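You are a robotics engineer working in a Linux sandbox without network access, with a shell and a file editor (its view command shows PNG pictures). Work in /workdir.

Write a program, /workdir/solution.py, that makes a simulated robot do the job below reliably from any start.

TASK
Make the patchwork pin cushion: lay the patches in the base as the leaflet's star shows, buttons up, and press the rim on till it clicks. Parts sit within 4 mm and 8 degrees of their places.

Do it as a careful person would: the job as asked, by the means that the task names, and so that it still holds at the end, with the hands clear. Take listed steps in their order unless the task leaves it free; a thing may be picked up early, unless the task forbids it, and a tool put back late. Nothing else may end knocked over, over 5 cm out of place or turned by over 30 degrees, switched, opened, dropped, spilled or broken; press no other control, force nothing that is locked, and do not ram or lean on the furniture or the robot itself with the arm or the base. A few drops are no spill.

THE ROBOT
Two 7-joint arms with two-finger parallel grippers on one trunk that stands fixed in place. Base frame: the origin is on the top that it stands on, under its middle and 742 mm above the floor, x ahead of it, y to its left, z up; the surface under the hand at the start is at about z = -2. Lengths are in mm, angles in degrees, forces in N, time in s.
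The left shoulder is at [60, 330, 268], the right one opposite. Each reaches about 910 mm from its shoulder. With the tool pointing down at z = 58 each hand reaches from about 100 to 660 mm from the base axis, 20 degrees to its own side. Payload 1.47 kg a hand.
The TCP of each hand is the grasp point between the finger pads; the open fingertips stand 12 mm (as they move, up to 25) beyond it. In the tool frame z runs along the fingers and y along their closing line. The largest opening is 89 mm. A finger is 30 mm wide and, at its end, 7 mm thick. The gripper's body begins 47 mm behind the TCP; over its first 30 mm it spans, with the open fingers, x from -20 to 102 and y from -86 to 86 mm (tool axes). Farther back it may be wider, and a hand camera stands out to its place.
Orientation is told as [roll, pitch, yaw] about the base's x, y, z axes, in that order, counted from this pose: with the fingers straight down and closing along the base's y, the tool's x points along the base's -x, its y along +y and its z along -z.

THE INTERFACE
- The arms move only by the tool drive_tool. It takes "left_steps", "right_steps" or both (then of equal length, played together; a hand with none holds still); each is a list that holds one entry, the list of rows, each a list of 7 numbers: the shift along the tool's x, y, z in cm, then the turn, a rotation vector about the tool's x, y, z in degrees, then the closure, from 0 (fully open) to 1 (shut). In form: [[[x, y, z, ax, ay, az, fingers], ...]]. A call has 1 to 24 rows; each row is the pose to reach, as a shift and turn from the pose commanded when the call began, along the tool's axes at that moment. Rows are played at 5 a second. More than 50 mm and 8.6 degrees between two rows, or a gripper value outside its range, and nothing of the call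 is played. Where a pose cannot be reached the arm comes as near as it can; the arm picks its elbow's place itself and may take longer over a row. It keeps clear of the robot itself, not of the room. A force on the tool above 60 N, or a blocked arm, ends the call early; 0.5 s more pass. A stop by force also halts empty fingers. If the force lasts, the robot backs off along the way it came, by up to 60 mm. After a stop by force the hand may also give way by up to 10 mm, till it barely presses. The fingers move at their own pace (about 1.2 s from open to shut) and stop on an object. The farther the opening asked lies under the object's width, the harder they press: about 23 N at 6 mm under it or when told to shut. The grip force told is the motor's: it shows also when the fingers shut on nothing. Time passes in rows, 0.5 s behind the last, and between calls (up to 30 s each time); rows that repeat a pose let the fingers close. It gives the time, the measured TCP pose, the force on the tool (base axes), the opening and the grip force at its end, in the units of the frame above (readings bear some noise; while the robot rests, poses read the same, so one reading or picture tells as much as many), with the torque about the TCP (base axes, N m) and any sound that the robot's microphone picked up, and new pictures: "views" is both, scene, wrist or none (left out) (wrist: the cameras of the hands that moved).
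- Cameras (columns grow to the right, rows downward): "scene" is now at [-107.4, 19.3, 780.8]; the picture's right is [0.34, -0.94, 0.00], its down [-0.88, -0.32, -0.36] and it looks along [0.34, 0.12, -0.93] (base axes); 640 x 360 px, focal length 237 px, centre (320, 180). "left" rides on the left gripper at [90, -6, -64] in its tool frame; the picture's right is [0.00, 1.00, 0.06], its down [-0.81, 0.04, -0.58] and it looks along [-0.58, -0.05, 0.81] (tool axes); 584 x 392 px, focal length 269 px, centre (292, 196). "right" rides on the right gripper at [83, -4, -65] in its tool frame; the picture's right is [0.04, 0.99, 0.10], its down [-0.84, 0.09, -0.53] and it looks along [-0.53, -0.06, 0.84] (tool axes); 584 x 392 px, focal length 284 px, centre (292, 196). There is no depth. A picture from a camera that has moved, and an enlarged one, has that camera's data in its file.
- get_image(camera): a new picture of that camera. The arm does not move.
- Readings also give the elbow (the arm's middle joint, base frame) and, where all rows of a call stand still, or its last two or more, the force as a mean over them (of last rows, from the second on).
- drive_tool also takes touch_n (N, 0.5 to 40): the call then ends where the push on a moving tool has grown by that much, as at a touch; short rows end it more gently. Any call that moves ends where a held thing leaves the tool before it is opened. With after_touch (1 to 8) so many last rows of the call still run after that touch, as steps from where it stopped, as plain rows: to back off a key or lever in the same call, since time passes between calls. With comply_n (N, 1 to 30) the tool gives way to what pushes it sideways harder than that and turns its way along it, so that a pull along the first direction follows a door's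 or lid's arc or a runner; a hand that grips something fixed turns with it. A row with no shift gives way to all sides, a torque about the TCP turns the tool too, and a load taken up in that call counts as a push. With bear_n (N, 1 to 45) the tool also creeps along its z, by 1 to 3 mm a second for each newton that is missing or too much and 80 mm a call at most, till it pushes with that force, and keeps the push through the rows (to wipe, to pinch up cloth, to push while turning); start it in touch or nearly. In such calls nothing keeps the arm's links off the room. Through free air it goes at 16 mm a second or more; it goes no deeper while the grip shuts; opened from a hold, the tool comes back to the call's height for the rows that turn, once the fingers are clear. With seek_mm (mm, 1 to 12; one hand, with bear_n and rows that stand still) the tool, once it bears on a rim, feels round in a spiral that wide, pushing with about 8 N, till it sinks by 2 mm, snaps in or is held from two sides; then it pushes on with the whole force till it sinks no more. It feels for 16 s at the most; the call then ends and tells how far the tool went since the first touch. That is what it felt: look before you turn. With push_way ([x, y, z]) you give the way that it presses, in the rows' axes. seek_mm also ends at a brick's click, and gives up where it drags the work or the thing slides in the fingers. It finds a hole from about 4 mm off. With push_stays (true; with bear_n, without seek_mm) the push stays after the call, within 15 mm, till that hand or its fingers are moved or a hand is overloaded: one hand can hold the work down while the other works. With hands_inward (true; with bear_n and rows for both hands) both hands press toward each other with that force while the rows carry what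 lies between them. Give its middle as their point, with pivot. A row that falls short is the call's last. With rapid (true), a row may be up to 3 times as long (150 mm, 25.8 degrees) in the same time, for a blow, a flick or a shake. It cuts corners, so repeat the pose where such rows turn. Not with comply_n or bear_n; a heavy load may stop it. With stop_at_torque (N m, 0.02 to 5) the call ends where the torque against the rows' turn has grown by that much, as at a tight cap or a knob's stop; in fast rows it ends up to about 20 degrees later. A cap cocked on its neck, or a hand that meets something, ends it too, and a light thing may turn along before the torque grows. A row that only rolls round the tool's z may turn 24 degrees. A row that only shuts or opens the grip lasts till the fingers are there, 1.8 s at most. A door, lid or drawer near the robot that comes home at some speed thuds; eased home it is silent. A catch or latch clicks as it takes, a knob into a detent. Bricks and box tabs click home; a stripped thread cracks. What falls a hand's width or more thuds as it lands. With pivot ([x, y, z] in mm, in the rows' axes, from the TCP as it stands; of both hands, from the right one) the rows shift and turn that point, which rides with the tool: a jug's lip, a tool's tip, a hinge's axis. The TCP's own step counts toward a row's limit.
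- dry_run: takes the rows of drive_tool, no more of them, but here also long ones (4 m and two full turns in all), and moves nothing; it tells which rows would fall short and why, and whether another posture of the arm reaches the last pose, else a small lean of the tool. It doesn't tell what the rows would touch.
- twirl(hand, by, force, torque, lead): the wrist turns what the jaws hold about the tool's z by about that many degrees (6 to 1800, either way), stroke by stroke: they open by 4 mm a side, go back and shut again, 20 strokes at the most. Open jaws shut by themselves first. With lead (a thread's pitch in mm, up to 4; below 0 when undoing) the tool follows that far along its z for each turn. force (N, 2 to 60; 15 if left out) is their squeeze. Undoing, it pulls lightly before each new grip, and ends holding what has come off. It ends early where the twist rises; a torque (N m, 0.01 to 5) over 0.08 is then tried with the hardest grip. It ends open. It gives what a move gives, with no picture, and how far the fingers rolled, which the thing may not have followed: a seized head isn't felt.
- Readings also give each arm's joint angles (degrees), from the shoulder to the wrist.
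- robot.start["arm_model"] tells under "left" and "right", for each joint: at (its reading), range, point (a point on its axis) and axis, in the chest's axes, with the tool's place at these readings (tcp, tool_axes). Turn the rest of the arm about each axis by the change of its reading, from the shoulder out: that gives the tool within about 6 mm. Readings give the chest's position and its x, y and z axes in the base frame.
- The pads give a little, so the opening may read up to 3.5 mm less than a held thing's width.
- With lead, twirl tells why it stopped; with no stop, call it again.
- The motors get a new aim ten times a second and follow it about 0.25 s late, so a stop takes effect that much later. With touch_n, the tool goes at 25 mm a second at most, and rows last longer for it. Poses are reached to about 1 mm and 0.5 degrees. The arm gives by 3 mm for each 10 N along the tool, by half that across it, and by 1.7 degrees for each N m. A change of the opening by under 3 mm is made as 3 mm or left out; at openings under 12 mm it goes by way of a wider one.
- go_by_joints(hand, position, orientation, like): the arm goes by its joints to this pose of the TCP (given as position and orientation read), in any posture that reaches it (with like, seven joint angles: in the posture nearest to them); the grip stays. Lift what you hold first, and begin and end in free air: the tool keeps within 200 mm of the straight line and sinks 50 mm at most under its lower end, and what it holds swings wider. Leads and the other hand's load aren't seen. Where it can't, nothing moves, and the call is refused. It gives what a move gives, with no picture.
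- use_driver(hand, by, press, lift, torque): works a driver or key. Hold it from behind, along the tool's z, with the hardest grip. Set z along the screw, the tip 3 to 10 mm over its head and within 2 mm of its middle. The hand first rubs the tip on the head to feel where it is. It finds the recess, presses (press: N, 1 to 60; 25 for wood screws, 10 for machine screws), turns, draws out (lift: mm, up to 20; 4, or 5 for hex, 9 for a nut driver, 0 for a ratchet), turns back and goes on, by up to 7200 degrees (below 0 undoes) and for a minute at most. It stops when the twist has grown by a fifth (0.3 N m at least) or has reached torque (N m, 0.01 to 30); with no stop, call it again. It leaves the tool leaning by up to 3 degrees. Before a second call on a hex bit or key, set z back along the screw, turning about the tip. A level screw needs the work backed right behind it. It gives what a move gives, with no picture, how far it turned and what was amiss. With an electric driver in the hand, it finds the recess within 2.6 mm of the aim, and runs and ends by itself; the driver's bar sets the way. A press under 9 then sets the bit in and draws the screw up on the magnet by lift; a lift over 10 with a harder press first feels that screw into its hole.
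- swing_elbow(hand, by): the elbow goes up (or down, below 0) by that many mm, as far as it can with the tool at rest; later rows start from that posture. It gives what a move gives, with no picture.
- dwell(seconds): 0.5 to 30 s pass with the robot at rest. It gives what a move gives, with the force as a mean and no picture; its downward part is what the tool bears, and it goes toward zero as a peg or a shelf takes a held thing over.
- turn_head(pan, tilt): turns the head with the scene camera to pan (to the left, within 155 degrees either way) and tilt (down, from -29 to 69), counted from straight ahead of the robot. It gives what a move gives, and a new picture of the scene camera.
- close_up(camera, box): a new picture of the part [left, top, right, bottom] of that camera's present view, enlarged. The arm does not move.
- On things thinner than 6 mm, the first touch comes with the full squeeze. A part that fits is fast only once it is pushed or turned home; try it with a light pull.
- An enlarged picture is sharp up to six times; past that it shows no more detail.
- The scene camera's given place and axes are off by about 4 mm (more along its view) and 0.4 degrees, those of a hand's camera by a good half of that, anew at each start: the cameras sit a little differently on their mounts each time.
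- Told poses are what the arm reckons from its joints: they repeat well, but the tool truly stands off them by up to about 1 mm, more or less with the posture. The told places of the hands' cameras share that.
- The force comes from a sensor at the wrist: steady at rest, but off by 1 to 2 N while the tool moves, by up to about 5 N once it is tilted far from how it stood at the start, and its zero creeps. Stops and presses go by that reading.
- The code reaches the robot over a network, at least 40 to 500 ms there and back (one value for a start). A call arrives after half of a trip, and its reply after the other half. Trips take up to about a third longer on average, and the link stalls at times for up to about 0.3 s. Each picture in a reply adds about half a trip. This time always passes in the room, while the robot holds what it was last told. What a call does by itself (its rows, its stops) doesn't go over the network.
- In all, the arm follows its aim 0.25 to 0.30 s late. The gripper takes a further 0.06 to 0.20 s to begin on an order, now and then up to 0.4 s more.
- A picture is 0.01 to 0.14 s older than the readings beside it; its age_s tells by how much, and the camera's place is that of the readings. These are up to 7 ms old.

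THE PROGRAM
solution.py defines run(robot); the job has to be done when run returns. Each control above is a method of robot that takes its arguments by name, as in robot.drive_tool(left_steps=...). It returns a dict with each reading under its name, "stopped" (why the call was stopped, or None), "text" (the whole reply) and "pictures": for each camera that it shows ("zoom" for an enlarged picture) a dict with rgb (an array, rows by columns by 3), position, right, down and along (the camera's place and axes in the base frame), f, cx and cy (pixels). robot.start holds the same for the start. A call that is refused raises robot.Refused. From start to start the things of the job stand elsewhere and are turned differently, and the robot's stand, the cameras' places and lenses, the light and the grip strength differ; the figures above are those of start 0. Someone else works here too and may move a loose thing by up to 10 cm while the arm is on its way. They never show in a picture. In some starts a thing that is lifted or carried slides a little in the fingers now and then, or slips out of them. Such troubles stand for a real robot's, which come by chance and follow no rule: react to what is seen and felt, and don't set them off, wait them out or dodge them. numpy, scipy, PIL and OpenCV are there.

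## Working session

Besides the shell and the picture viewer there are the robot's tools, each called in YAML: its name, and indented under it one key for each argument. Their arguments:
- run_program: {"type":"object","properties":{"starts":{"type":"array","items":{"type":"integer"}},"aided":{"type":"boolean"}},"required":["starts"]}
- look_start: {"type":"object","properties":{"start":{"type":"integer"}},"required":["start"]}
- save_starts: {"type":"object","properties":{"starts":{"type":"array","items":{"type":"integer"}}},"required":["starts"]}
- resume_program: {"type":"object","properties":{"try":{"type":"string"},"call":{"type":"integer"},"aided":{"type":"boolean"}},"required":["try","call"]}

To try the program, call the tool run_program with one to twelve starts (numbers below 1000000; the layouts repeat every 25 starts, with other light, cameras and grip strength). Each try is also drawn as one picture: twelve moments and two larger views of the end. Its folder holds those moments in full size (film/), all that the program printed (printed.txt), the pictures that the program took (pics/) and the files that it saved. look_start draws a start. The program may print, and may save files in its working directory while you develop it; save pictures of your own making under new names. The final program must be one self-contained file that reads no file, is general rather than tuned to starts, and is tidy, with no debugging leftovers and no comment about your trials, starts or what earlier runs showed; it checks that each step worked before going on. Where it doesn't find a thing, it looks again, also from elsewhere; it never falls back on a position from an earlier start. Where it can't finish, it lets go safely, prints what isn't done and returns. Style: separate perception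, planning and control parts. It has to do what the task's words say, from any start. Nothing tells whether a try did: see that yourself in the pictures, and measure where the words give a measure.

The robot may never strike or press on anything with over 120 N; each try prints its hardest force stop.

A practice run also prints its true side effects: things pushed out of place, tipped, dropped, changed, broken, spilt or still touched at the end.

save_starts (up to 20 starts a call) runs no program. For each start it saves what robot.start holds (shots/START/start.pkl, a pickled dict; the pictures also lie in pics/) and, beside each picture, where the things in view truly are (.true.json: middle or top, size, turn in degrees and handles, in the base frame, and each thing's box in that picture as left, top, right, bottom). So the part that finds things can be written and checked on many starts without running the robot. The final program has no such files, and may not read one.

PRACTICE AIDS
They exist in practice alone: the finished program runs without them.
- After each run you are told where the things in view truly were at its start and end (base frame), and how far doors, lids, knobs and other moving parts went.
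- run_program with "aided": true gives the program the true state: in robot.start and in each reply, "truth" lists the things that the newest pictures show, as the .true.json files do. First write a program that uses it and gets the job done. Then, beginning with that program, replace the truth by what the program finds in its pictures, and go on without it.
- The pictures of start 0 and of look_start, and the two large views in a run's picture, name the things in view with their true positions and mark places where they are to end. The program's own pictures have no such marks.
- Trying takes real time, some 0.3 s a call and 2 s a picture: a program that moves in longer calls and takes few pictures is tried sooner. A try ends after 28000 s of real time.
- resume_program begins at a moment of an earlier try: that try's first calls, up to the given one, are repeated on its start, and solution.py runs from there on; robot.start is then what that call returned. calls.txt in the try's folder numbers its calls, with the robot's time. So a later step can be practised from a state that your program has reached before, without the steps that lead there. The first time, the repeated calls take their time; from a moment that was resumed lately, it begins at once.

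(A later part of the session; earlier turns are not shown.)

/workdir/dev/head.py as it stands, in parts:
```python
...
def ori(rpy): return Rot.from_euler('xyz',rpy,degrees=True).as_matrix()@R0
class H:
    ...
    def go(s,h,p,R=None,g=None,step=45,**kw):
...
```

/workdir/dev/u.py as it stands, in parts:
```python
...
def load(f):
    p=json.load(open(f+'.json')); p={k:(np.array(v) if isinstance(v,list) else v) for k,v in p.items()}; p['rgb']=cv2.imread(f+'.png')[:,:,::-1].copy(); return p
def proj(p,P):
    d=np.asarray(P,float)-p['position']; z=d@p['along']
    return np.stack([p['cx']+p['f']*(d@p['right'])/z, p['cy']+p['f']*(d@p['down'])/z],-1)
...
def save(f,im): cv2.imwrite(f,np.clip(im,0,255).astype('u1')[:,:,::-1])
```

View /workdir/dev/m.png

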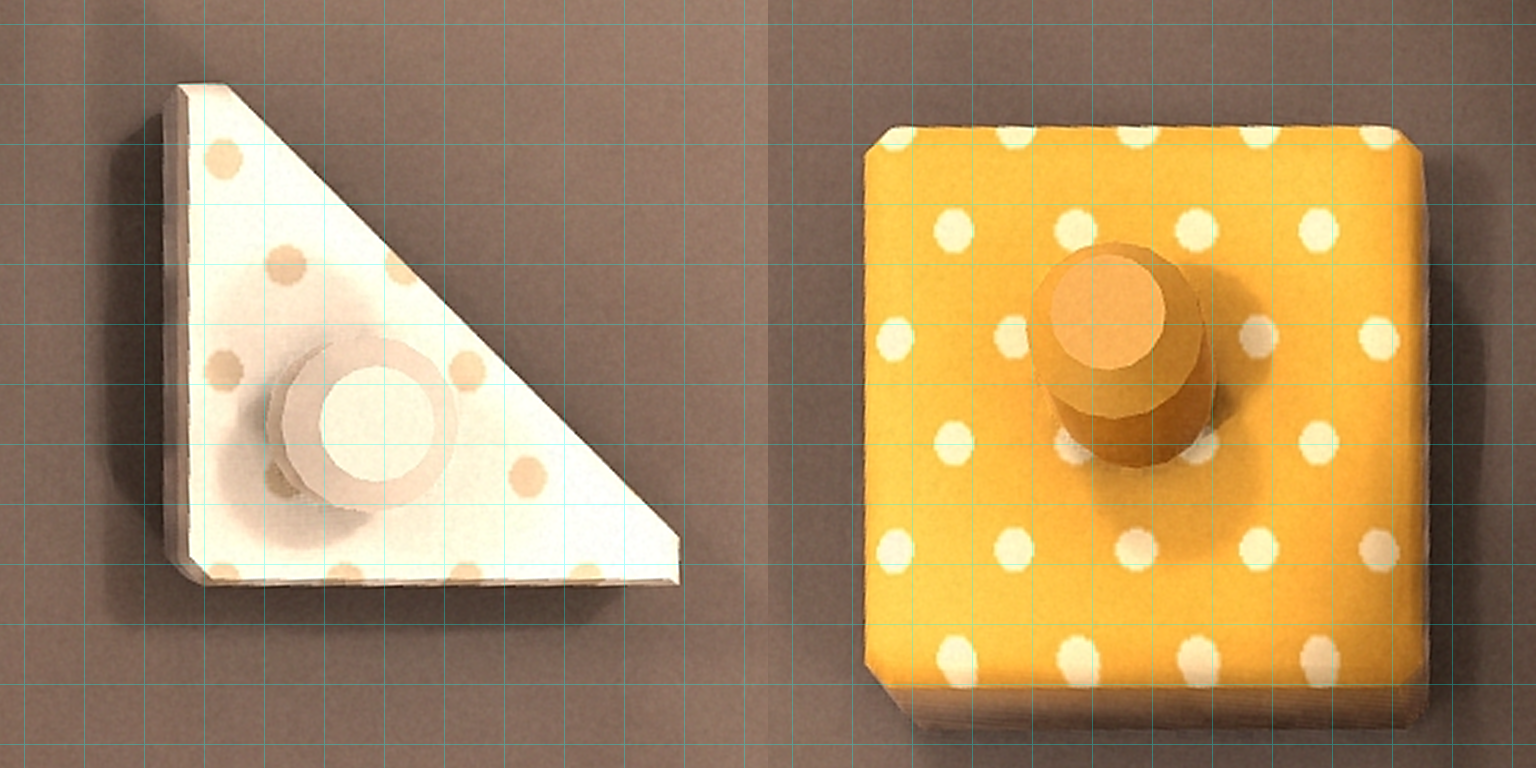

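```bash
cd /workdir/dev; cat > kin0.py <<'E'
import pickle,numpy as np,json
from scipy.spatial.transform import Rotation as Rot
np.set_printoptions(precision=2,suppress=True,linewidth=200)
def zero(m,q=np.zeros(7)):
    R=np.eye(3);t=np.zeros(3);P=[];A=[]
    for i in range(7):
        a=np.array(m['axis'][i]);a/=np.linalg.norm(a);p=np.array(m['point'][i])
        P.append(R@p+t);A.append(R@a)
        r=Rot.from_rotvec(a*np.radians(q[i]-m['at'][i])).as_matrix()
        t=t+R@(p-r@p);R=R@r
    return np.array(P),np.array(A),R@m['tcp']+t,R@np.array(m['tool_axes']).T
for s in (0,7):
  d=pickle.load(open(f'../shots/{s}/start.pkl','rb'))
  for h in('left','right'):
    P,A,t,R=zero(d['arm_model'][h]); print(h,P.tolist().__len__(),np.hstack([P,A]),t,R.ravel(),sep='\n')
d=pickle.load(open(f'../shots/0/start.pkl','rb'))
print(zero(d['arm_model']['right'],[168.9, -54.7, -117.1, 119.6, -98.4, 22.8, -132.0])[2]+[0,0,268],[389.4, 150.4, 60.5])
print(zero(d['arm_model']['left'],[-65.6, -52.7, 43.2, 152.2, 34.0, 74.6, 133.8])[2]+[0,0,268],[329.5, 400.2, 199.8])
for s in range(25):
  d=pickle.load(open(f'../shots/{s}/start.pkl','rb'))
  th={t['name']:t for t in json.load(open(f'../shots/{s}/pics/000_scene.true.json'))['things']}
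  o=''
  if 'brown project board' in th and 'pin cushion leaflet' in th:
    b=th['brown project board'];l=th['pin cushion leaflet'];R=Rot.from_euler('z',b['yaw'],degrees=True).as_matrix()
    o=(R.T@(np.array(l['centre'])-b['centre'])).round(),l['yaw']-b['yaw'],b['foot_top_z'][0]
  c=[]
  for h in('left','right'):
    R=Rot.from_euler('xyz',d[h+'_orientation'],degrees=True).as_matrix()@np.diag([-1,1,-1]);p=d['pictures'][h]
    c.append((R.T@(p['position']-d[h+'_position'])).round().tolist()+[round(float(np.degrees(np.arccos((R.T@p['along'])[2])))),p['f']])
  print(s,np.round(d['left_joint angles']),o,*c)
E
python3 kin0.py
```

```text
left
7
[[ 60.   330.     0.     0.     0.    -1.  ]
 [ 60.   330.     0.     0.     1.     0.  ]
 [ 60.04 330.02 292.98   0.     0.    -1.  ]
 [112.57 330.04 293.05   0.     1.     0.  ]
 [ 35.11 330.03 635.51  -0.     0.    -1.  ]
 [ 35.11 330.03 635.51  -0.     1.     0.  ]
 [-40.92 329.92 732.54  -0.     0.    -1.  ]]
[-40.92 329.86 882.35]
[-1.  0.  0. -0. -1. -0.  0. -0.  1.]
right
7
[[  60.   -330.      0.      0.      0.      1.  ]
 [  60.   -330.      0.     -0.      1.      0.  ]
 [  60.03 -330.01  293.09   -0.      0.      1.  ]
 [ 112.53 -330.    293.08    0.      1.     -0.  ]
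 [  35.11 -329.99  635.53    0.      0.      1.  ]
 [  35.11 -329.99  635.53    0.      1.     -0.  ]
 [ -40.94 -330.02  732.51    0.      0.      1.  ]]
[ -40.97 -330.03  882.31]
[-1. -0.  0.  0. -1.  0.  0.  0.  1.]
left
7
[[ 60.   330.     0.     0.     0.    -1.  ]
 [ 60.   330.     0.    -0.     1.     0.  ]
 [ 60.02 329.99 293.05   0.     0.    -1.  ]
 [112.53 330.   293.    -0.     1.    -0.  ]
 [ 35.04 330.01 635.49   0.    -0.    -1.  ]
 [ 35.04 330.01 635.49  -0.     1.     0.  ]
 [-40.94 329.99 732.46   0.    -0.    -1.  ]]
[-40.97 329.94 882.26]
[-1.  0. -0. -0. -1.  0. -0.  0.  1.]
right
7
[[  60.   -330.      0.      0.      0.      1.  ]
 [  60.   -330.      0.      0.      1.      0.  ]
 [  60.01 -329.98  293.01    0.      0.      1.  ]
 [ 112.58 -329.98  293.02   -0.      1.      0.  ]
 [  35.05 -330.01  635.52    0.     -0.      1.  ]
 [  35.05 -330.01  635.52    0.      1.      0.  ]
 [ -40.9  -329.99  732.58   -0.     -0.      1.  ]]
[ -40.91 -330.01  882.38]
[-1.  0. -0. -0. -1. -0. -0. -0.  1.]
[388.31 150.66  60.49] [389.4, 150.4, 60.5]
[329.16 400.54 199.93] [329.5, 400.2, 199.8]
0 [-47. -35.  18. 126.  10.  88. 147.] (array([-48., 296., 129.]), 1.0, -2.0) [91.0, -5.0, -65.0, 36, 268.9] [83.0, -4.0, -65.0, 33, 284.0]
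1 [  24.    6.   14.  105.   -2.   69. -142.] (array([-104.,  299.,  128.]), 7.0, -7.0) [94.0, -2.0, -69.0, 32, 294.2] [89.0, 6.0, -65.0, 34, 243.9]
2 [  71.  -29.  -41.  123.  -19.   81. -143.] (array([-76., 290., 128.]), 4.0, -6.0) [94.0, -3.0, -70.0, 29, 281.2] [85.0, 5.0, -65.0, 27, 258.6]
3 [  30.  -24.  -11.  122.   -4.   81. -159.]  [84.0, -0.0, -66.0, 31, 274.4] [90.0, -5.0, -69.0, 31, 270.8]
4 [  84.  -48.  -58.  124.  -39.   87. -140.]  [86.0, 1.0, -70.0, 32, 287.5] [90.0, 2.0, -69.0, 33, 250.1]
5 [  84.  -52.  -66.  118.  -46.   90. -150.]  [90.0, -1.0, -66.0, 34, 261.0] [92.0, -1.0, -66.0, 33, 272.7]
6 [  58.  -26.  -21.  124.   -9.   81. -140.] (array([-92., 285., 128.]), 1.0, -5.0) [90.0, 2.0, -69.0, 28, 278.6] [86.0, -3.0, -65.0, 28, 268.7]
7 [  47.  -27.  -24.  126.  -11.   78. -153.] (array([-126.,  270.,  129.]), 1.0, -2.0) [92.0, 1.0, -67.0, 30, 270.6] [92.0, 6.0, -65.0, 32, 268.8]
8 [  48.  -32.  -27.  132.  -14.   78. -152.] (array([-102.,  272.,  129.]), 4.0, -9.0) [89.0, 2.0, -71.0, 32, 280.2] [92.0, -3.0, -66.0, 31, 257.7]
9 [-64. -15.  54. 123.  14.  67. 164.]  [86.0, 1.0, -71.0, 34, 275.3] [83.0, 2.0, -64.0, 36, 236.0]
10 [  77.  -15.  -51.  120.  -12.   70. -149.] (array([-92., 292., 129.]), -1.0, -6.0) [87.0, 1.0, -70.0, 35, 240.5] [92.0, 4.0, -70.0, 29, 262.6]
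11 [  27.    9.   14.   92.   -2.   80. -139.] (array([-16., 298., 129.]), -3.0, -7.0) [92.0, -5.0, -71.0, 36, 261.6] [84.0, 1.0, -66.0, 36, 282.6]
12 [  47.  -13.  -20.  123.   -5.   69. -151.] (array([-56., 293., 129.]), 6.0, -3.0) [91.0, -4.0, -70.0, 34, 267.3] [88.0, 4.0, -68.0, 36, 244.6]
13 [  51.  -20.  -14.  119.   -5.   80. -141.] (array([-69., 271., 128.]), 1.0, -1.0) [86.0, -2.0, -66.0, 33, 247.9] [90.0, 6.0, -68.0, 30, 242.0]
14 [  24.   -1.    8.  113.    0.   68. -148.]  [84.0, 5.0, -66.0, 32, 266.6] [91.0, 1.0, -64.0, 30, 295.7]
15 [  27.   16.   19.   96.   -5.   69. -133.] (array([-109.,  284.,  129.]), -2.0, -6.0) [96.0, 5.0, -70.0, 27, 237.5] [90.0, -2.0, -64.0, 32, 239.1]
16 [  72.  -26.  -42.  120.  -17.   80. -143.] (array([-74., 290., 129.]), 5.0, -4.0) [90.0, 3.0, -68.0, 32, 290.2] [87.0, 4.0, -64.0, 33, 245.6]
17 [-79. -15.  -5. 114.  -1.  82.  96.] (array([-45., 272., 128.]), 3.0, -9.0) [90.0, -1.0, -72.0, 32, 251.5] [83.0, -6.0, -64.0, 29, 287.7]
18 [-59. -20.  27. 120.   9.  78. 144.]  [94.0, -1.0, -71.0, 30, 257.1] [86.0, 1.0, -68.0, 27, 267.2]
19 [  38.   17.    7.   96.   -2.   67. -134.] (array([-89., 278., 129.]), 3.0, -1.0) [87.0, -1.0, -68.0, 27, 248.3] [94.0, 6.0, -70.0, 35, 277.2]
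20 [  82.  -48.  -44.  122.  -31.   96. -134.]  [88.0, -5.0, -72.0, 27, 272.2] [87.0, -6.0, -68.0, 28, 275.0]
21 [-49. -34.  17. 139.  10.  74. 143.] (array([-122.,  276.,  128.]), -3.0, -5.0) [89.0, -1.0, -71.0, 31, 246.8] [94.0, 5.0, -70.0, 33, 276.4]
22 [  32.  -33.  -16.  130.   -9.   82. -160.] (array([-65., 288., 129.]), -3.0, -1.0) [89.0, 4.0, -65.0, 29, 275.9] [92.0, 2.0, -68.0, 33, 244.2]
23 [-59. -25.  44. 124.  18.  75. 158.]  [95.0, 6.0, -70.0, 35, 296.0] [93.0, -3.0, -68.0, 30, 265.7]
24 [  59.  -48.  -34.  131.  -25.   92. -146.] (array([-85., 265., 129.]), 1.0, -10.0) [86.0, -0.0, -65.0, 27, 237.6] [93.0, 5.0, -67.0, 35, 253.2]
```

```bash
mkdir -p /workdir/src; cd /workdir/src; cat > 00_head.py <<'E'
"""Makes the patchwork pin cushion: lays thirteen patches as a star and presses the rim on.

Lengths are in mm, angles in degrees, places in the robot's base frame.
"""
import itertools
from dataclasses import dataclass, field, replace

import cv2
import numpy as np
from scipy import ndimage
from scipy.spatial.transform import Rotation

E
cat > 10_geom.py <<'E'

# ---------------------------------------------------------------------------------------------
# Geometry
# ---------------------------------------------------------------------------------------------

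HANDS = ("left", "right")
UP = np.array([0.0, 0.0, 1.0])
TOOL_DOWN = np.diag([-1.0, 1.0, -1.0])


def turn(axis, degrees):
    """Rotation matrices about a base axis (0, 1 or 2) for one angle or an array of angles."""
    a = np.radians(degrees)
    i, j = (axis + 1) % 3, (axis + 2) % 3
    m = np.zeros(np.shape(a) + (3, 3))
    m[..., axis, axis] = 1.0
    m[..., i, i] = m[..., j, j] = np.cos(a)
    m[..., j, i], m[..., i, j] = np.sin(a), -np.sin(a)
    return m


def from_rotvec(degrees):
    return Rotation.from_rotvec(degrees, degrees=True).as_matrix()


def to_rotvec(matrix):
    return Rotation.from_matrix(matrix).as_rotvec(degrees=True)


def wrap(degrees, period=360.0):
    return (degrees + period / 2) % period - period / 2


def heading(vector):
    return float(np.degrees(np.arctan2(vector[1], vector[0])))


def direction(degrees):
    return turn(2, degrees)[..., 0]


def length(vectors):
    return np.linalg.norm(vectors, axis=-1)


def unit(vectors):
    return vectors / np.maximum(length(vectors), 1e-9)[..., None]


def apart(a, b):
    """Level distance between two places."""
    return length(np.asarray(a)[..., :2] - np.asarray(b)[..., :2])


def at_height(places, z):
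    """The given places (two or three coordinates each) at the height z."""
    flat = np.asarray(places, float)[..., :2]
    return np.concatenate([flat, np.broadcast_to(z, flat.shape[:-1])[..., None]], axis=-1)


@dataclass(frozen=True, eq=False)
class Pose:
    """A place p and axes R (as columns)."""
    p: np.ndarray
    R: np.ndarray

    @staticmethod
    def flat(place, yaw):
        return Pose(np.array(place, float), turn(2, yaw))

    @staticmethod
    def tool(place, yaw, pitch=0.0):
        """A tool pose with a level closing line; a positive pitch raises the camera's side."""
        return Pose(np.array(place, float), turn(2, yaw) @ turn(1, pitch) @ TOOL_DOWN)

    def __matmul__(self, other):
        return Pose(self.p + self.R @ other.p, self.R @ other.R)

    def inverse(self):
        return Pose(-self.R.T @ self.p, self.R.T)

    def out(self, points):
        """Points of this frame in the frame around it."""
        return np.asarray(points, float) @ self.R.T + self.p

    def into(self, points):
        return (np.asarray(points, float) - self.p) @ self.R

    def moved(self, shift):
        return Pose(self.p + shift, self.R)

    def raised(self, by):
        return self.moved(by * UP)

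    def spun(self, degrees):
        """Turned about its own z."""
        return Pose(self.p, self.R @ turn(2, degrees))

    def towards(self, other, share):
        swing = to_rotvec(self.R.T @ other.R)
        return Pose(self.p + share * (other.p - self.p), self.R @ from_rotvec(share * swing))

    def gap(self, other):
        """Distance and angle to another pose."""
        return float(length(other.p - self.p)), float(length(to_rotvec(self.R.T @ other.R)))

    @property
    def yaw(self):
        return wrap(heading(self.R[:, 1]) - 90.0)

    @property
    def tilt(self):
        return float(np.degrees(np.arccos(np.clip(self.R[2, 2], -1, 1))))

E
cat > 40_kin.py <<'E'

class Kinematics:
    """One arm's chain, taken from the robot's own arm model, and its bulk as spheres."""

    FLANGE = np.diag([-1.0, -1.0, 1.0])
    # Link (0 is the fixed foot, 7 the tool), middle in that link's frame, radius.
    SPHERES = (
        (0, (0, 0, -240), 68), (0, (0, 0, -190), 60), (0, (0, 0, -130), 58),
        (1, (0, 0, -70), 58), (1, (0, -25, 0), 62), (2, (0, 65, 0), 62),
        (2, (0, 70, 55), 55), (2, (0, 45, 110), 55), (2, (0, 0, 150), 55),
        (3, (0, 0, 200), 52), (3, (20, 0, 250), 55), (3, (52, 10, 293), 55),
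        (4, (0, -60, 0), 52), (4, (-35, -60, 45), 48), (4, (-70, -35, 95), 48),
        (4, (-77, 0, 140), 48), (4, (-77, 0, 190), 46),
        (5, (0, 0, -115), 46), (5, (0, 40, -65), 42), (5, (0, 50, 0), 45),
        (6, (0, -5, 0), 45), (6, (-45, 0, -10), 48), (6, (-76, 0, -10), 48),
        (6, (-76, 0, 40), 44), (6, (-76, 0, 85), 44),
    )

    def __init__(self, model, chest):
        points, axes = [], []
        unwound = Pose(np.zeros(3), np.eye(3))
        for point, axis, reading in zip(model["point"], model["axis"], model["at"]):
            points.append(unwound.out(point))
            axes.append(unwound.R @ axis)
            back = from_rotvec(-reading * unit(np.array(axis)))
            unwound = unwound @ Pose(point - back @ point, back)
        self.signs = np.sign(np.sum(axes, axis=1))
        self.range = np.array(model["range"], float)
        self.shoulder = points[0] + chest
        self.upper = points[3] - points[0]
        self.fore = points[4] - points[3]
        self.hand = unwound.out(model["tcp"]) - points[4]
        self.links, self.middles, self.radii = (np.array(c) for c in zip(*self.SPHERES))

    def frames(self, joints):
        """Origins (n, 8, 3) and axes (n, 8, 3, 3) of all links for n postures."""
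        angles = np.atleast_2d(joints) * self.signs
        axes = [np.broadcast_to(np.eye(3), (len(angles), 3, 3))]
        for i in range(7):
            axes.append(axes[-1] @ turn(1 if i % 2 else 2, angles[:, i]))
        axes[7] = axes[7] @ self.FLANGE
        shoulder = np.broadcast_to(self.shoulder, (len(angles), 3))
        elbow = shoulder + axes[3] @ self.upper
        wrist = elbow + axes[4] @ self.fore
        tcp = wrist + axes[6] @ self.hand
        return np.stack([shoulder] * 4 + [elbow, wrist, wrist, tcp], 1), np.stack(axes, 1)

    def tool(self, joints):
        origins, axes = self.frames(joints)
        return Pose(origins[0, 7], axes[0, 7])

    def spheres(self, joints):
        """Middles (n, spheres, 3) of the arm's spheres for n postures."""
        origins, axes = self.frames(joints)
        return origins[:, self.links] + np.einsum("nkij,kj->nki", axes[:, self.links], self.middles)

    def postures(self, pose, step=2.0, spare=3.0):
        """A sample (n, 7) of all postures that reach a tool pose inside the joints' ranges."""
        flange = pose.R @ self.FLANGE
        seen = flange.T @ (self.shoulder - pose.p)
        q7 = wrap(np.arange(-180.0, 180.0, step) - heading(seen))
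        back = turn(2, q7) @ seen + self.hand
        upper, fore = length(self.upper), length(self.fore)
        cosine = (length(back) ** 2 - upper ** 2 - fore ** 2) / (2 * upper * fore)
        straight = np.arctan2(self.upper[0], self.upper[2]) - np.arctan2(self.fore[0], self.fore[2])
        q4 = np.degrees(straight + np.arccos(np.clip(cosine, -1, 1)))
        behind = -(turn(1, -q4) @ self.upper) - self.fore
        sine = -back[:, 1] / behind[:, 0]
        good = (np.abs(cosine) < 0.995) & (np.abs(sine) < 1)
        q5 = np.degrees(np.arcsin(sine[good]))
        q5 = np.concatenate([q5, 180.0 - q5])
        q4, q7, back, behind = (np.concatenate([v[good]] * 2) for v in (q4, q7, back, behind))
        q6 = np.degrees(np.arctan2(behind[:, 0] * np.cos(np.radians(q5)), behind[:, 2])
                        - np.arctan2(back[:, 0], back[:, 2]))
        m = flange @ turn(2, -q7) @ turn(1, -q6) @ turn(2, -q5) @ turn(1, -q4)
        q1 = np.degrees(np.arctan2(m[:, 1, 2], m[:, 0, 2]))
        q2 = np.degrees(np.arccos(np.clip(m[:, 2, 2], -1, 1)))
        q3 = np.degrees(np.arctan2(m[:, 2, 1], -m[:, 2, 0]))
        found = np.concatenate([np.stack([q1, q2, q3, q4, q5, q6, q7], 1),
                                np.stack([q1 + 180, -q2, q3 + 180, q4, q5, q6, q7], 1)])
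        found = wrap(found * self.signs)
        inside = (found > self.range[:, 0] + spare) & (found < self.range[:, 1] - spare)
        return found[inside.all(axis=1)]

E
cat > ../dev/build.sh <<'E'
#!/bin/bash
# usage: build.sh [extra files appended]
cd /workdir; cat src/[0-9]*.py > dev/sol.py; cat dev/sol.py "$@" > solution.py
E
chmod +x ../dev/build.sh; ../dev/build.sh; cd ../dev; cat > ov.py <<'E'
from sol import *
import pickle,u,sys
T=[]
for s in map(int,sys.argv[1:]):
    d=pickle.load(open(f'../shots/{s}/start.pkl','rb')); p=d['pictures']['scene']; im=cv2.resize(p['rgb'],None,fx=1.4,fy=1.4)
    for h in HANDS:
        k=Kinematics(d['arm_model'][h],d['chest position']); q=np.array(d[h+'_joint angles'])
        Q=k.postures(k.tool(q),.5); print(len(Q),np.abs(Q-q).max(1).min().round(1), max(k.tool(x).gap(k.tool(q)) for x in Q[::10]))
        for c,r,l in zip(k.spheres(q)[0],k.radii,k.links):
            v=unit(c-p['position']); a=unit(np.cross(v,[1,0,0])); b=np.cross(v,a); t=np.linspace(0,6.3,30)[:,None]
            cv2.polylines(im,[(u.proj(p,c+r*(a*np.cos(t)+b*np.sin(t)))*1.4).astype('i4')],True,[(255,0,0),(0,160,0),(0,0,255)][l%3],1)
    T.append(im)
u.save('m.png',np.vstack([np.hstack(T[i:i+2]) for i in range(0,len(T),2)]))
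E
python3 ov.py 4 9 12 14 15 22
```

```text
835 0.1 (0.05043547657490326, 6.290404847181e-14)
737 0.3 (0.04629672596418071, 4.2631491174896824e-14)
724 0.4 (0.03746454322533082, 3.038574435106749e-14)
671 0.7 (0.008974983417329108, 2.339396502889923e-14)
713 0.0 (0.03140466598614858, 2.869416899040878e-14)
599 0.1 (0.0552576496236918, 3.118738628708771e-14)
598 7.6 (0.009011588339728815, 2.6144531997289178e-14)
650 0.1 (0.02902882836647925, 2.8138884104971066e-14)
440 0.9 (0.012588105150315713, 1.1664423918449408e-14)
877 0.6 (0.0004740078865802846, 1.6852079488826236e-14)
1083 0.2 (0.038595729878096924, 2.107441579103145e-14)
600 5.3 (0.05656136754696342, 2.1372996672069548e-14)
```

View /workdir/dev/m.png

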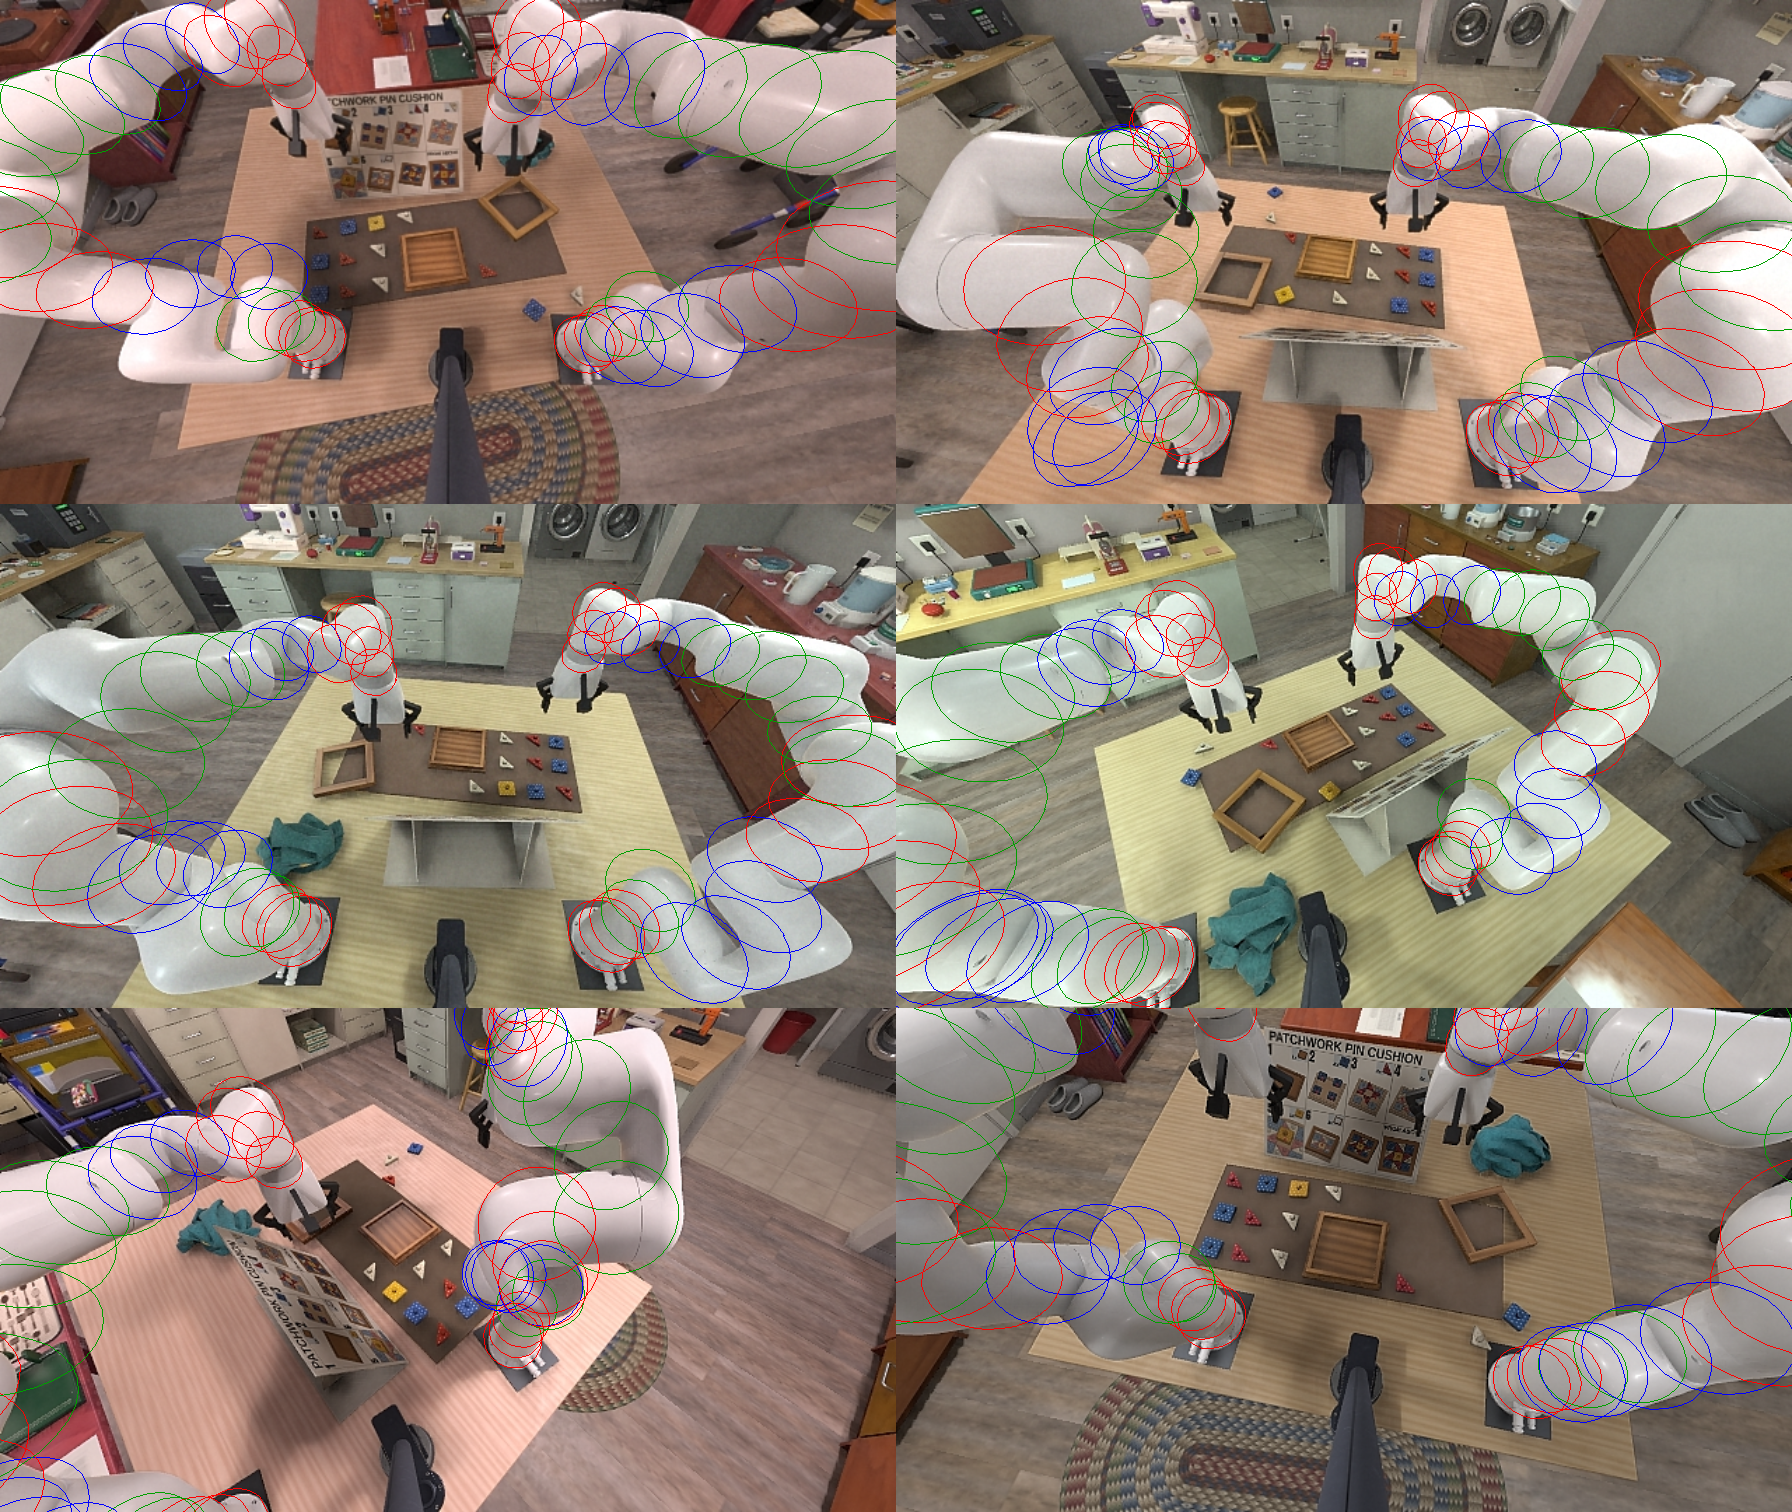

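```bash
cd /workdir/src; python3 - <<'E'
s=open('40_kin.py').read()
a=s.index('        (0, (0, 0, -240)'); b=s.index('    )\n',a)
s=s[:a]+'''        (0, (0, 0, -250), 64), (0, (0, 0, -190), 52), (0, (0, 0, -130), 52),
        (1, (0, 0, -70), 54), (1, (0, -12, 0), 58), (1, (0, 40, 0), 54), (2, (0, 95, 0), 56),
        (2, (0, 110, 60), 50), (2, (0, 108, 125), 52), (2, (0, 50, 125), 54), (2, (0, 0, 145), 54),
        (3, (0, 0, 205), 50), (3, (30, 0, 255), 54), (3, (52, 0, 293), 52),
        (4, (0, -45, 0), 48), (4, (0, -90, 0), 48), (4, (-35, -100, 50), 44),
        (4, (-72, -95, 105), 46), (4, (-77, -45, 110), 46),
        (4, (-77, 0, 130), 46), (4, (-77, 0, 185), 44),
        (5, (0, 0, -115), 44), (5, (0, -35, -65), 40), (5, (0, -48, 0), 44),
        (6, (0, 5, 0), 45), (6, (-45, 0, -10), 48), (6, (-76, 0, -20), 48),
        (6, (-76, 0, 40), 44), (6, (-76, 0, 85), 44),
'''+s[b:]
s=s.replace("        self.links, self.middles, self.radii = (np.array(c) for c in zip(*self.SPHERES))\n","        self.links, middles, self.radii = (np.array(c) for c in zip(*self.SPHERES))\n        self.middles = middles * [1, self.signs[0], 1]  # the two arms mirror each other\n")
open('40_kin.py','w').write(s)
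E
../dev/build.sh; cd ../dev; sed -i 's/1\.4/1.2/g' ov.py; python3 ov.py 4 9 12 15 >/dev/null
```

```text
(no output)
```

View /workdir/dev/m.png

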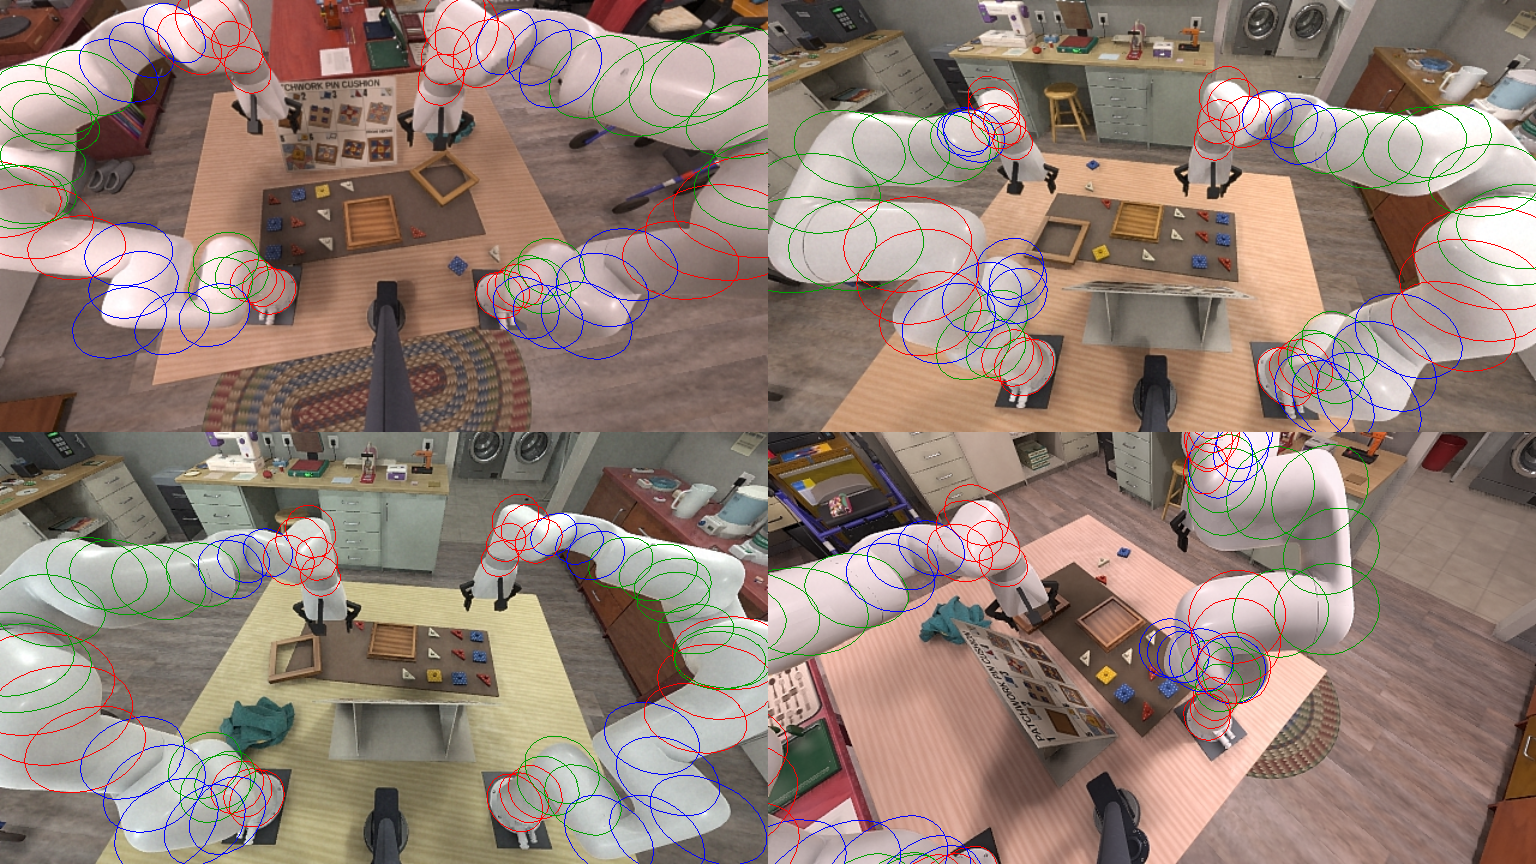

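```bash
cd /workdir/src; sed -i 's/(2, (0, 95, 0), 56)/(2, (0, 78, 0), 54)/; s/(2, (0, 110, 60), 50), (2, (0, 108, 125), 52), (2, (0, 50, 125), 54)/(2, (0, 88, 60), 46), (2, (0, 84, 125), 50), (2, (0, 40, 125), 54)/; s/(4, (0, -45, 0), 48), (4, (0, -90, 0), 48), (4, (-35, -100, 50), 44)/(4, (0, -38, 0), 48), (4, (0, -75, 0), 48), (4, (-35, -84, 50), 42)/; s/(4, (-72, -95, 105), 46), (4, (-77, -45, 110), 46)/(4, (-72, -76, 105), 46), (4, (-77, -38, 110), 46)/' 40_kin.py
cd ../dev; cat > ex1.py <<'E'

def px(pic,P):
    d=np.array(P)-pic['position']; z=d@pic['along']
    return pic['cx']+pic['f']*(d@pic['right'])/z, pic['cy']+pic['f']*(d@pic['down'])/z, z
def zoom(robot,cam,pic,P,mm):
    u,v,z=px(pic,P); w=mm*pic['f']/z
    box=[max(0,int(u-w*1.45)),max(0,int(v-w)),min(584,int(u+w*1.45)),min(392,int(v+w))]
    return robot.close_up(camera=cam,box=box)
def short(r,h):
    std=('left_','right_','chest','head','time')
    ex=[l for l in r['text'].split('\n') if not l.startswith(std) and 'joints allow' not in l]
    return f"t={r['time']} p={r[h+'_position']} o={r[h+'_orientation']} F={r[h+'_wrist_force']} T={r[h+'_wrist_torque']} open={r[h+'_opening']} g={r[h+'_grip_force']} stop={r['stopped']} {ex}"
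def run(robot):
    h=H(robot); K={a:Kinematics(robot.start['arm_model'][a],robot.start['chest position']) for a in HANDS}
    def gj(a,p,rpy):
        P=Pose(np.array(p,float),ori(rpy)); Q=K[a].postures(P)
        if not len(Q): print('no ik',p,rpy); return
        q=Q[np.argmin(np.abs(Q[:,2])+np.abs(Q[:,4]))]
        try: r=robot.go_by_joints(hand=a,position=p,orientation=rpy,like=q.tolist())
        except robot.Refused as e: print('REFUSED',p,rpy,q.round(),e); return
        h.p[a]=P.p; h.R[a]=P.R
        print('gj',p,rpy,q.round(),r[a+'_joint angles'],short(r,a)); return r
    def dry(a,p,rpy):
        d=h.R[a].T@(np.array(p)-h.p[a]); w=to_rotvec(h.R[a].T@ori(rpy))
        r=robot.dry_run(**{a+'_steps':[[[*map(float,d/10),*map(float,w),h.g[a]]]]}); print('dry',p,rpy,r['text'],list(r.keys())[:6]if p[0]==260 else '')
    h.go('right',[420,0,254],g=.6)
    gj('right',[330,-330,150],[0,0,180])
    for x,pitch in((260,0),(200,0),(165,0),(165,30),(165,45),(900,0)): dry('right',[x,-330,40],[0,pitch*(-1),180])
    gj('right',[60,-650,200],[0,0,90])
    gj('right',[330,-330,150],[0,0,20])
    gj('right',[200,-330,70],[0,45,20])
    gj('right',[180,-330,45],[0,45,20])
    gj('right',[180,-330,45],[0,30,20])
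    gj('right',[330,-330,150],[0,0,20])
    gj('right',[350,0,100],[0,0,200])
    for g in(0,.3,.5,.62,.75,.84,1):
        h.go('right',[350,0,42],g=g); h.go('right',[350,0,42],g=g)
        r=h.go('right',[350,0,12],step=1.4,touch_n=3); print(g,short(r,'right'))
        r=robot.dwell(seconds=.5); print('   ',short(r,'right'),r.get('right_mean force'))
    h.go('right',[350,0,120],g=.6)
    gj('left',[403,333,100],[0,0,8+90]); h.go('left',[403,333,100],g=.6)
    r=h.go('left',[403,333,75],views='wrist'); zoom(robot,'left',r['pictures']['left'],[403,333,20],45)
    r=h.go('left',[403,333,46],views='wrist'); zoom(robot,'left',r['pictures']['left'],[403,333,20],45)
    r=h.go('left',[403,333,46],g=1,views='wrist'); zoom(robot,'left',r['pictures']['left'],[403,333,20],45); print(short(r,'left'))
    r=h.go('left',[403,333,100]); r=h.go('left',[312,224,72],ori([0,0,182]),views='wrist'); zoom(robot,'left',r['pictures']['left'],[312,224,46],55); print(short(r,'left'),r['left_joint angles'])
    r=h.go('left',[263,174,72]); r=h.go('left',[263,174,50],step=1.4,touch_n=3); print(short(r,'left'))
    r=h.go('left',h.p['left'],g=.75);  print(short(r,'left')); h.go('left',[263,174,100]); h.go('left',[314,320,75],ori([0,0,-45]),g=.6,views='wrist')
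    r=h.go('left',[314,320,46]);r=h.go('left',[314,320,46],g=1);r=h.go('left',[314,320,100],views='wrist');zoom(robot,'left',r['pictures']['left'],[314,320,74],45); print(short(r,'left'),r['left_joint angles'])
E
./build.sh dev/head.py dev/ex1.py
```

```text
(no output)
```

run_program:
  starts: [0]
  aided: true

```text
start 0: the program ran to its end; ended at 101 s after 64 calls; force stops 0; side effects: patch cream11 is still touched; picture: runs/005_start0/film.png
truly, at the start (base frame, mm): square patch middle [403.0, 333.0, 19.0], turned -82.0 degrees; square patch middle [401.0, 418.0, 19.0], turned -83.0 degrees; square patch middle [86.0, -82.0, 11.0], turned -93.0 degrees; square patch middle [293.0, 495.0, 19.0], turned -91.0 degrees; three-cornered patch middle [201.0, 28.0, 15.0], turned -86.0 degrees; three-cornered patch middle [392.0, 505.0, 15.0], turned -91.0 degrees; three-cornered patch middle [291.0, 420.0, 15.0], turned -83.0 degrees; three-cornered patch middle [-9.0, -188.0, 7.0], turned 148.0 degrees; three-cornered patch middle [307.0, 327.0, 15.0], turned 90.0 degrees; three-cornered patch middle [413.0, 243.0, 15.0], turned 96.0 degrees; cushion rim middle [360.0, -179.0, 16.0], turned -92.0 degrees; pin cushion leaflet middle [602.0, 233.0, 131.0], turned -87.0 degrees; brown project board middle [308.0, 175.0, 2.0], turned -88.0 degrees; weighted cushion base middle [263.0, 174.0, 17.0], turned -88.0 degrees; teal t-shirt middle [664.0, -195.0, 26.0], its own corners (two of the hem, then the upper outer ends) [[600.0, -179.0, 0.0], [632.0, -265.0, 0.0], [663.0, -291.0, -1.0], [617.0, -114.0, -1.0]], the middle of its top edge [764.0, -213.0, 0.0], 20% lying open
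truly, at the end (base frame, mm): square patch middle [262.0, 174.0, 29.0], turned 2.0 degrees; square patch middle [401.0, 418.0, 19.0], turned -83.0 degrees; square patch middle [86.0, -82.0, 11.0], turned -93.0 degrees; three-cornered patch middle [201.0, 28.0, 15.0], turned -86.0 degrees; three-cornered patch middle [291.0, 420.0, 15.0], turned -83.0 degrees; three-cornered patch middle [201.0, 323.0, 15.0], turned 88.0 degrees; three-cornered patch middle [-9.0, -188.0, 7.0], turned 148.0 degrees; three-cornered patch middle [305.0, 327.0, 69.0], turned 87.0 degrees; three-cornered patch middle [413.0, 243.0, 15.0], turned 96.0 degrees; cushion rim middle [360.0, -179.0, 16.0], turned -92.0 degrees; brown project board middle [308.0, 175.0, 2.0], turned -88.0 degrees; weighted cushion base middle [263.0, 174.0, 17.0], turned -88.0 degrees; pin cushion leaflet middle [602.0, 233.0, 131.0], turned -87.0 degrees; teal t-shirt middle [664.0, -195.0, 26.0], its own corners (two of the hem, then the upper outer ends) [[600.0, -179.0, 0.0], [632.0, -265.0, 0.0], [663.0, -291.0, -1.0], [617.0, -114.0, -1.0]], the middle of its top edge [764.0, -213.0, 0.0], 20% lying open
.2, 0.4] T=[-0.04, 0.01, 0.01] open=21.9 g=0.1 stop=None [] [-0.08, 0.18, 0.38]
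0.84 t=60.0 p=[350.5, 0.1, 32.0] o=[0.0, -0.2, -160.0] F=[-0.4, 0.0, 0.8] T=[-0.03, -0.03, 0.02] open=13.9 g=0.0 stop=stopped in row 10 (right hand): the force on the tool changed by as much as was asked; the commanded pose now lies on the row's line, as far along as the tool got ["stopped in row 10 (right hand): the force on the tool changed by as much as was asked; the commanded pose now lies on the row's line, as far along as the tool got"]
    t=61.1 p=[350.5, 0.2, 32.0] o=[0.0, -0.2, -160.0] F=[-0.3, 0.2, 0.5] T=[-0.03, -0.02, 0.01] open=13.9 g=0.1 stop=None [] [-0.23, 0.11, 0.52]
1 t=66.1 p=[350.0, -0.1, 31.2] o=[0.0, -0.2, -160.0] F=[0.1, -0.1, 0.5] T=[0.01, 0.02, 0.0] open=0.0 g=18.6 stop=stopped in row 10 (right hand): the force on the tool changed by as much as was asked; the commanded pose now lies on the row's line, as far along as the tool got ["stopped in row 10 (right hand): the force on the tool changed by as much as was asked; the commanded pose now lies on the row's line, as far along as the tool got"]
    t=67.3 p=[350.1, 0.1, 31.2] o=[0.0, -0.2, -160.0] F=[0.1, -0.1, 0.4] T=[0.01, 0.01, 0.0] open=0.0 g=18.6 stop=None [] [0.12, -0.08, 0.49]
gj [403, 333, 100] [0, 0, 98] [ -0. -12.  -0. 153.  -0.  39. -83.] [2.1, -11.6, -2.7, 152.9, -0.7, 38.8, -82.1] t=73.9 p=[402.7, 333.0, 99.7] o=[0.1, 0.1, 97.9] F=[0.5, -0.3, 0.1] T=[0.06, 0.07, 0.0] open=88.7 g=0.0 stop=None []
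t=80.3 p=[402.7, 332.9, 46.2] o=[0.1, 0.1, 97.9] F=[0.2, 0.1, 0.2] T=[-0.01, 0.04, 0.0] open=13.9 g=23.1 stop=None []
t=85.0 p=[311.8, 224.7, 71.7] o=[-0.1, 0.0, -178.1] F=[0.4, -0.1, 0.0] T=[0.02, 0.05, 0.0] open=13.6 g=23.3 stop=None [] [1.3, -23.0, 25.3, 167.1, 16.7, 35.2, 12.9]
t=90.0 p=[263.1, 173.8, 55.9] o=[-0.1, 0.0, -178.2] F=[0.0, 0.0, 0.7] T=[0.0, 0.03, 0.0] open=13.6 g=23.0 stop=stopped in row 14 (left hand): the force on the tool changed by as much as was asked; the commanded pose now lies on the row's line, as far along as the tool got ["stopped in row 14 (left hand): the force on the tool changed by as much as was asked; the commanded pose now lies on the row's line, as far along as the tool got"]
t=91.5 p=[263.1, 173.8, 55.9] o=[-0.1, 0.0, -178.2] F=[0.3, -0.1, 0.2] T=[0.02, 0.03, 0.0] open=21.9 g=0.1 stop=None []
t=101.1 p=[313.3, 320.5, 100.4] o=[-0.2, -0.2, -45.1] F=[0.3, -0.1, -0.1] T=[0.02, 0.03, 0.0] open=10.4 g=22.4 stop=None [] [-31.4, -39.3, 38.9, 167.8, 32.0, 49.3, 113.4]
```

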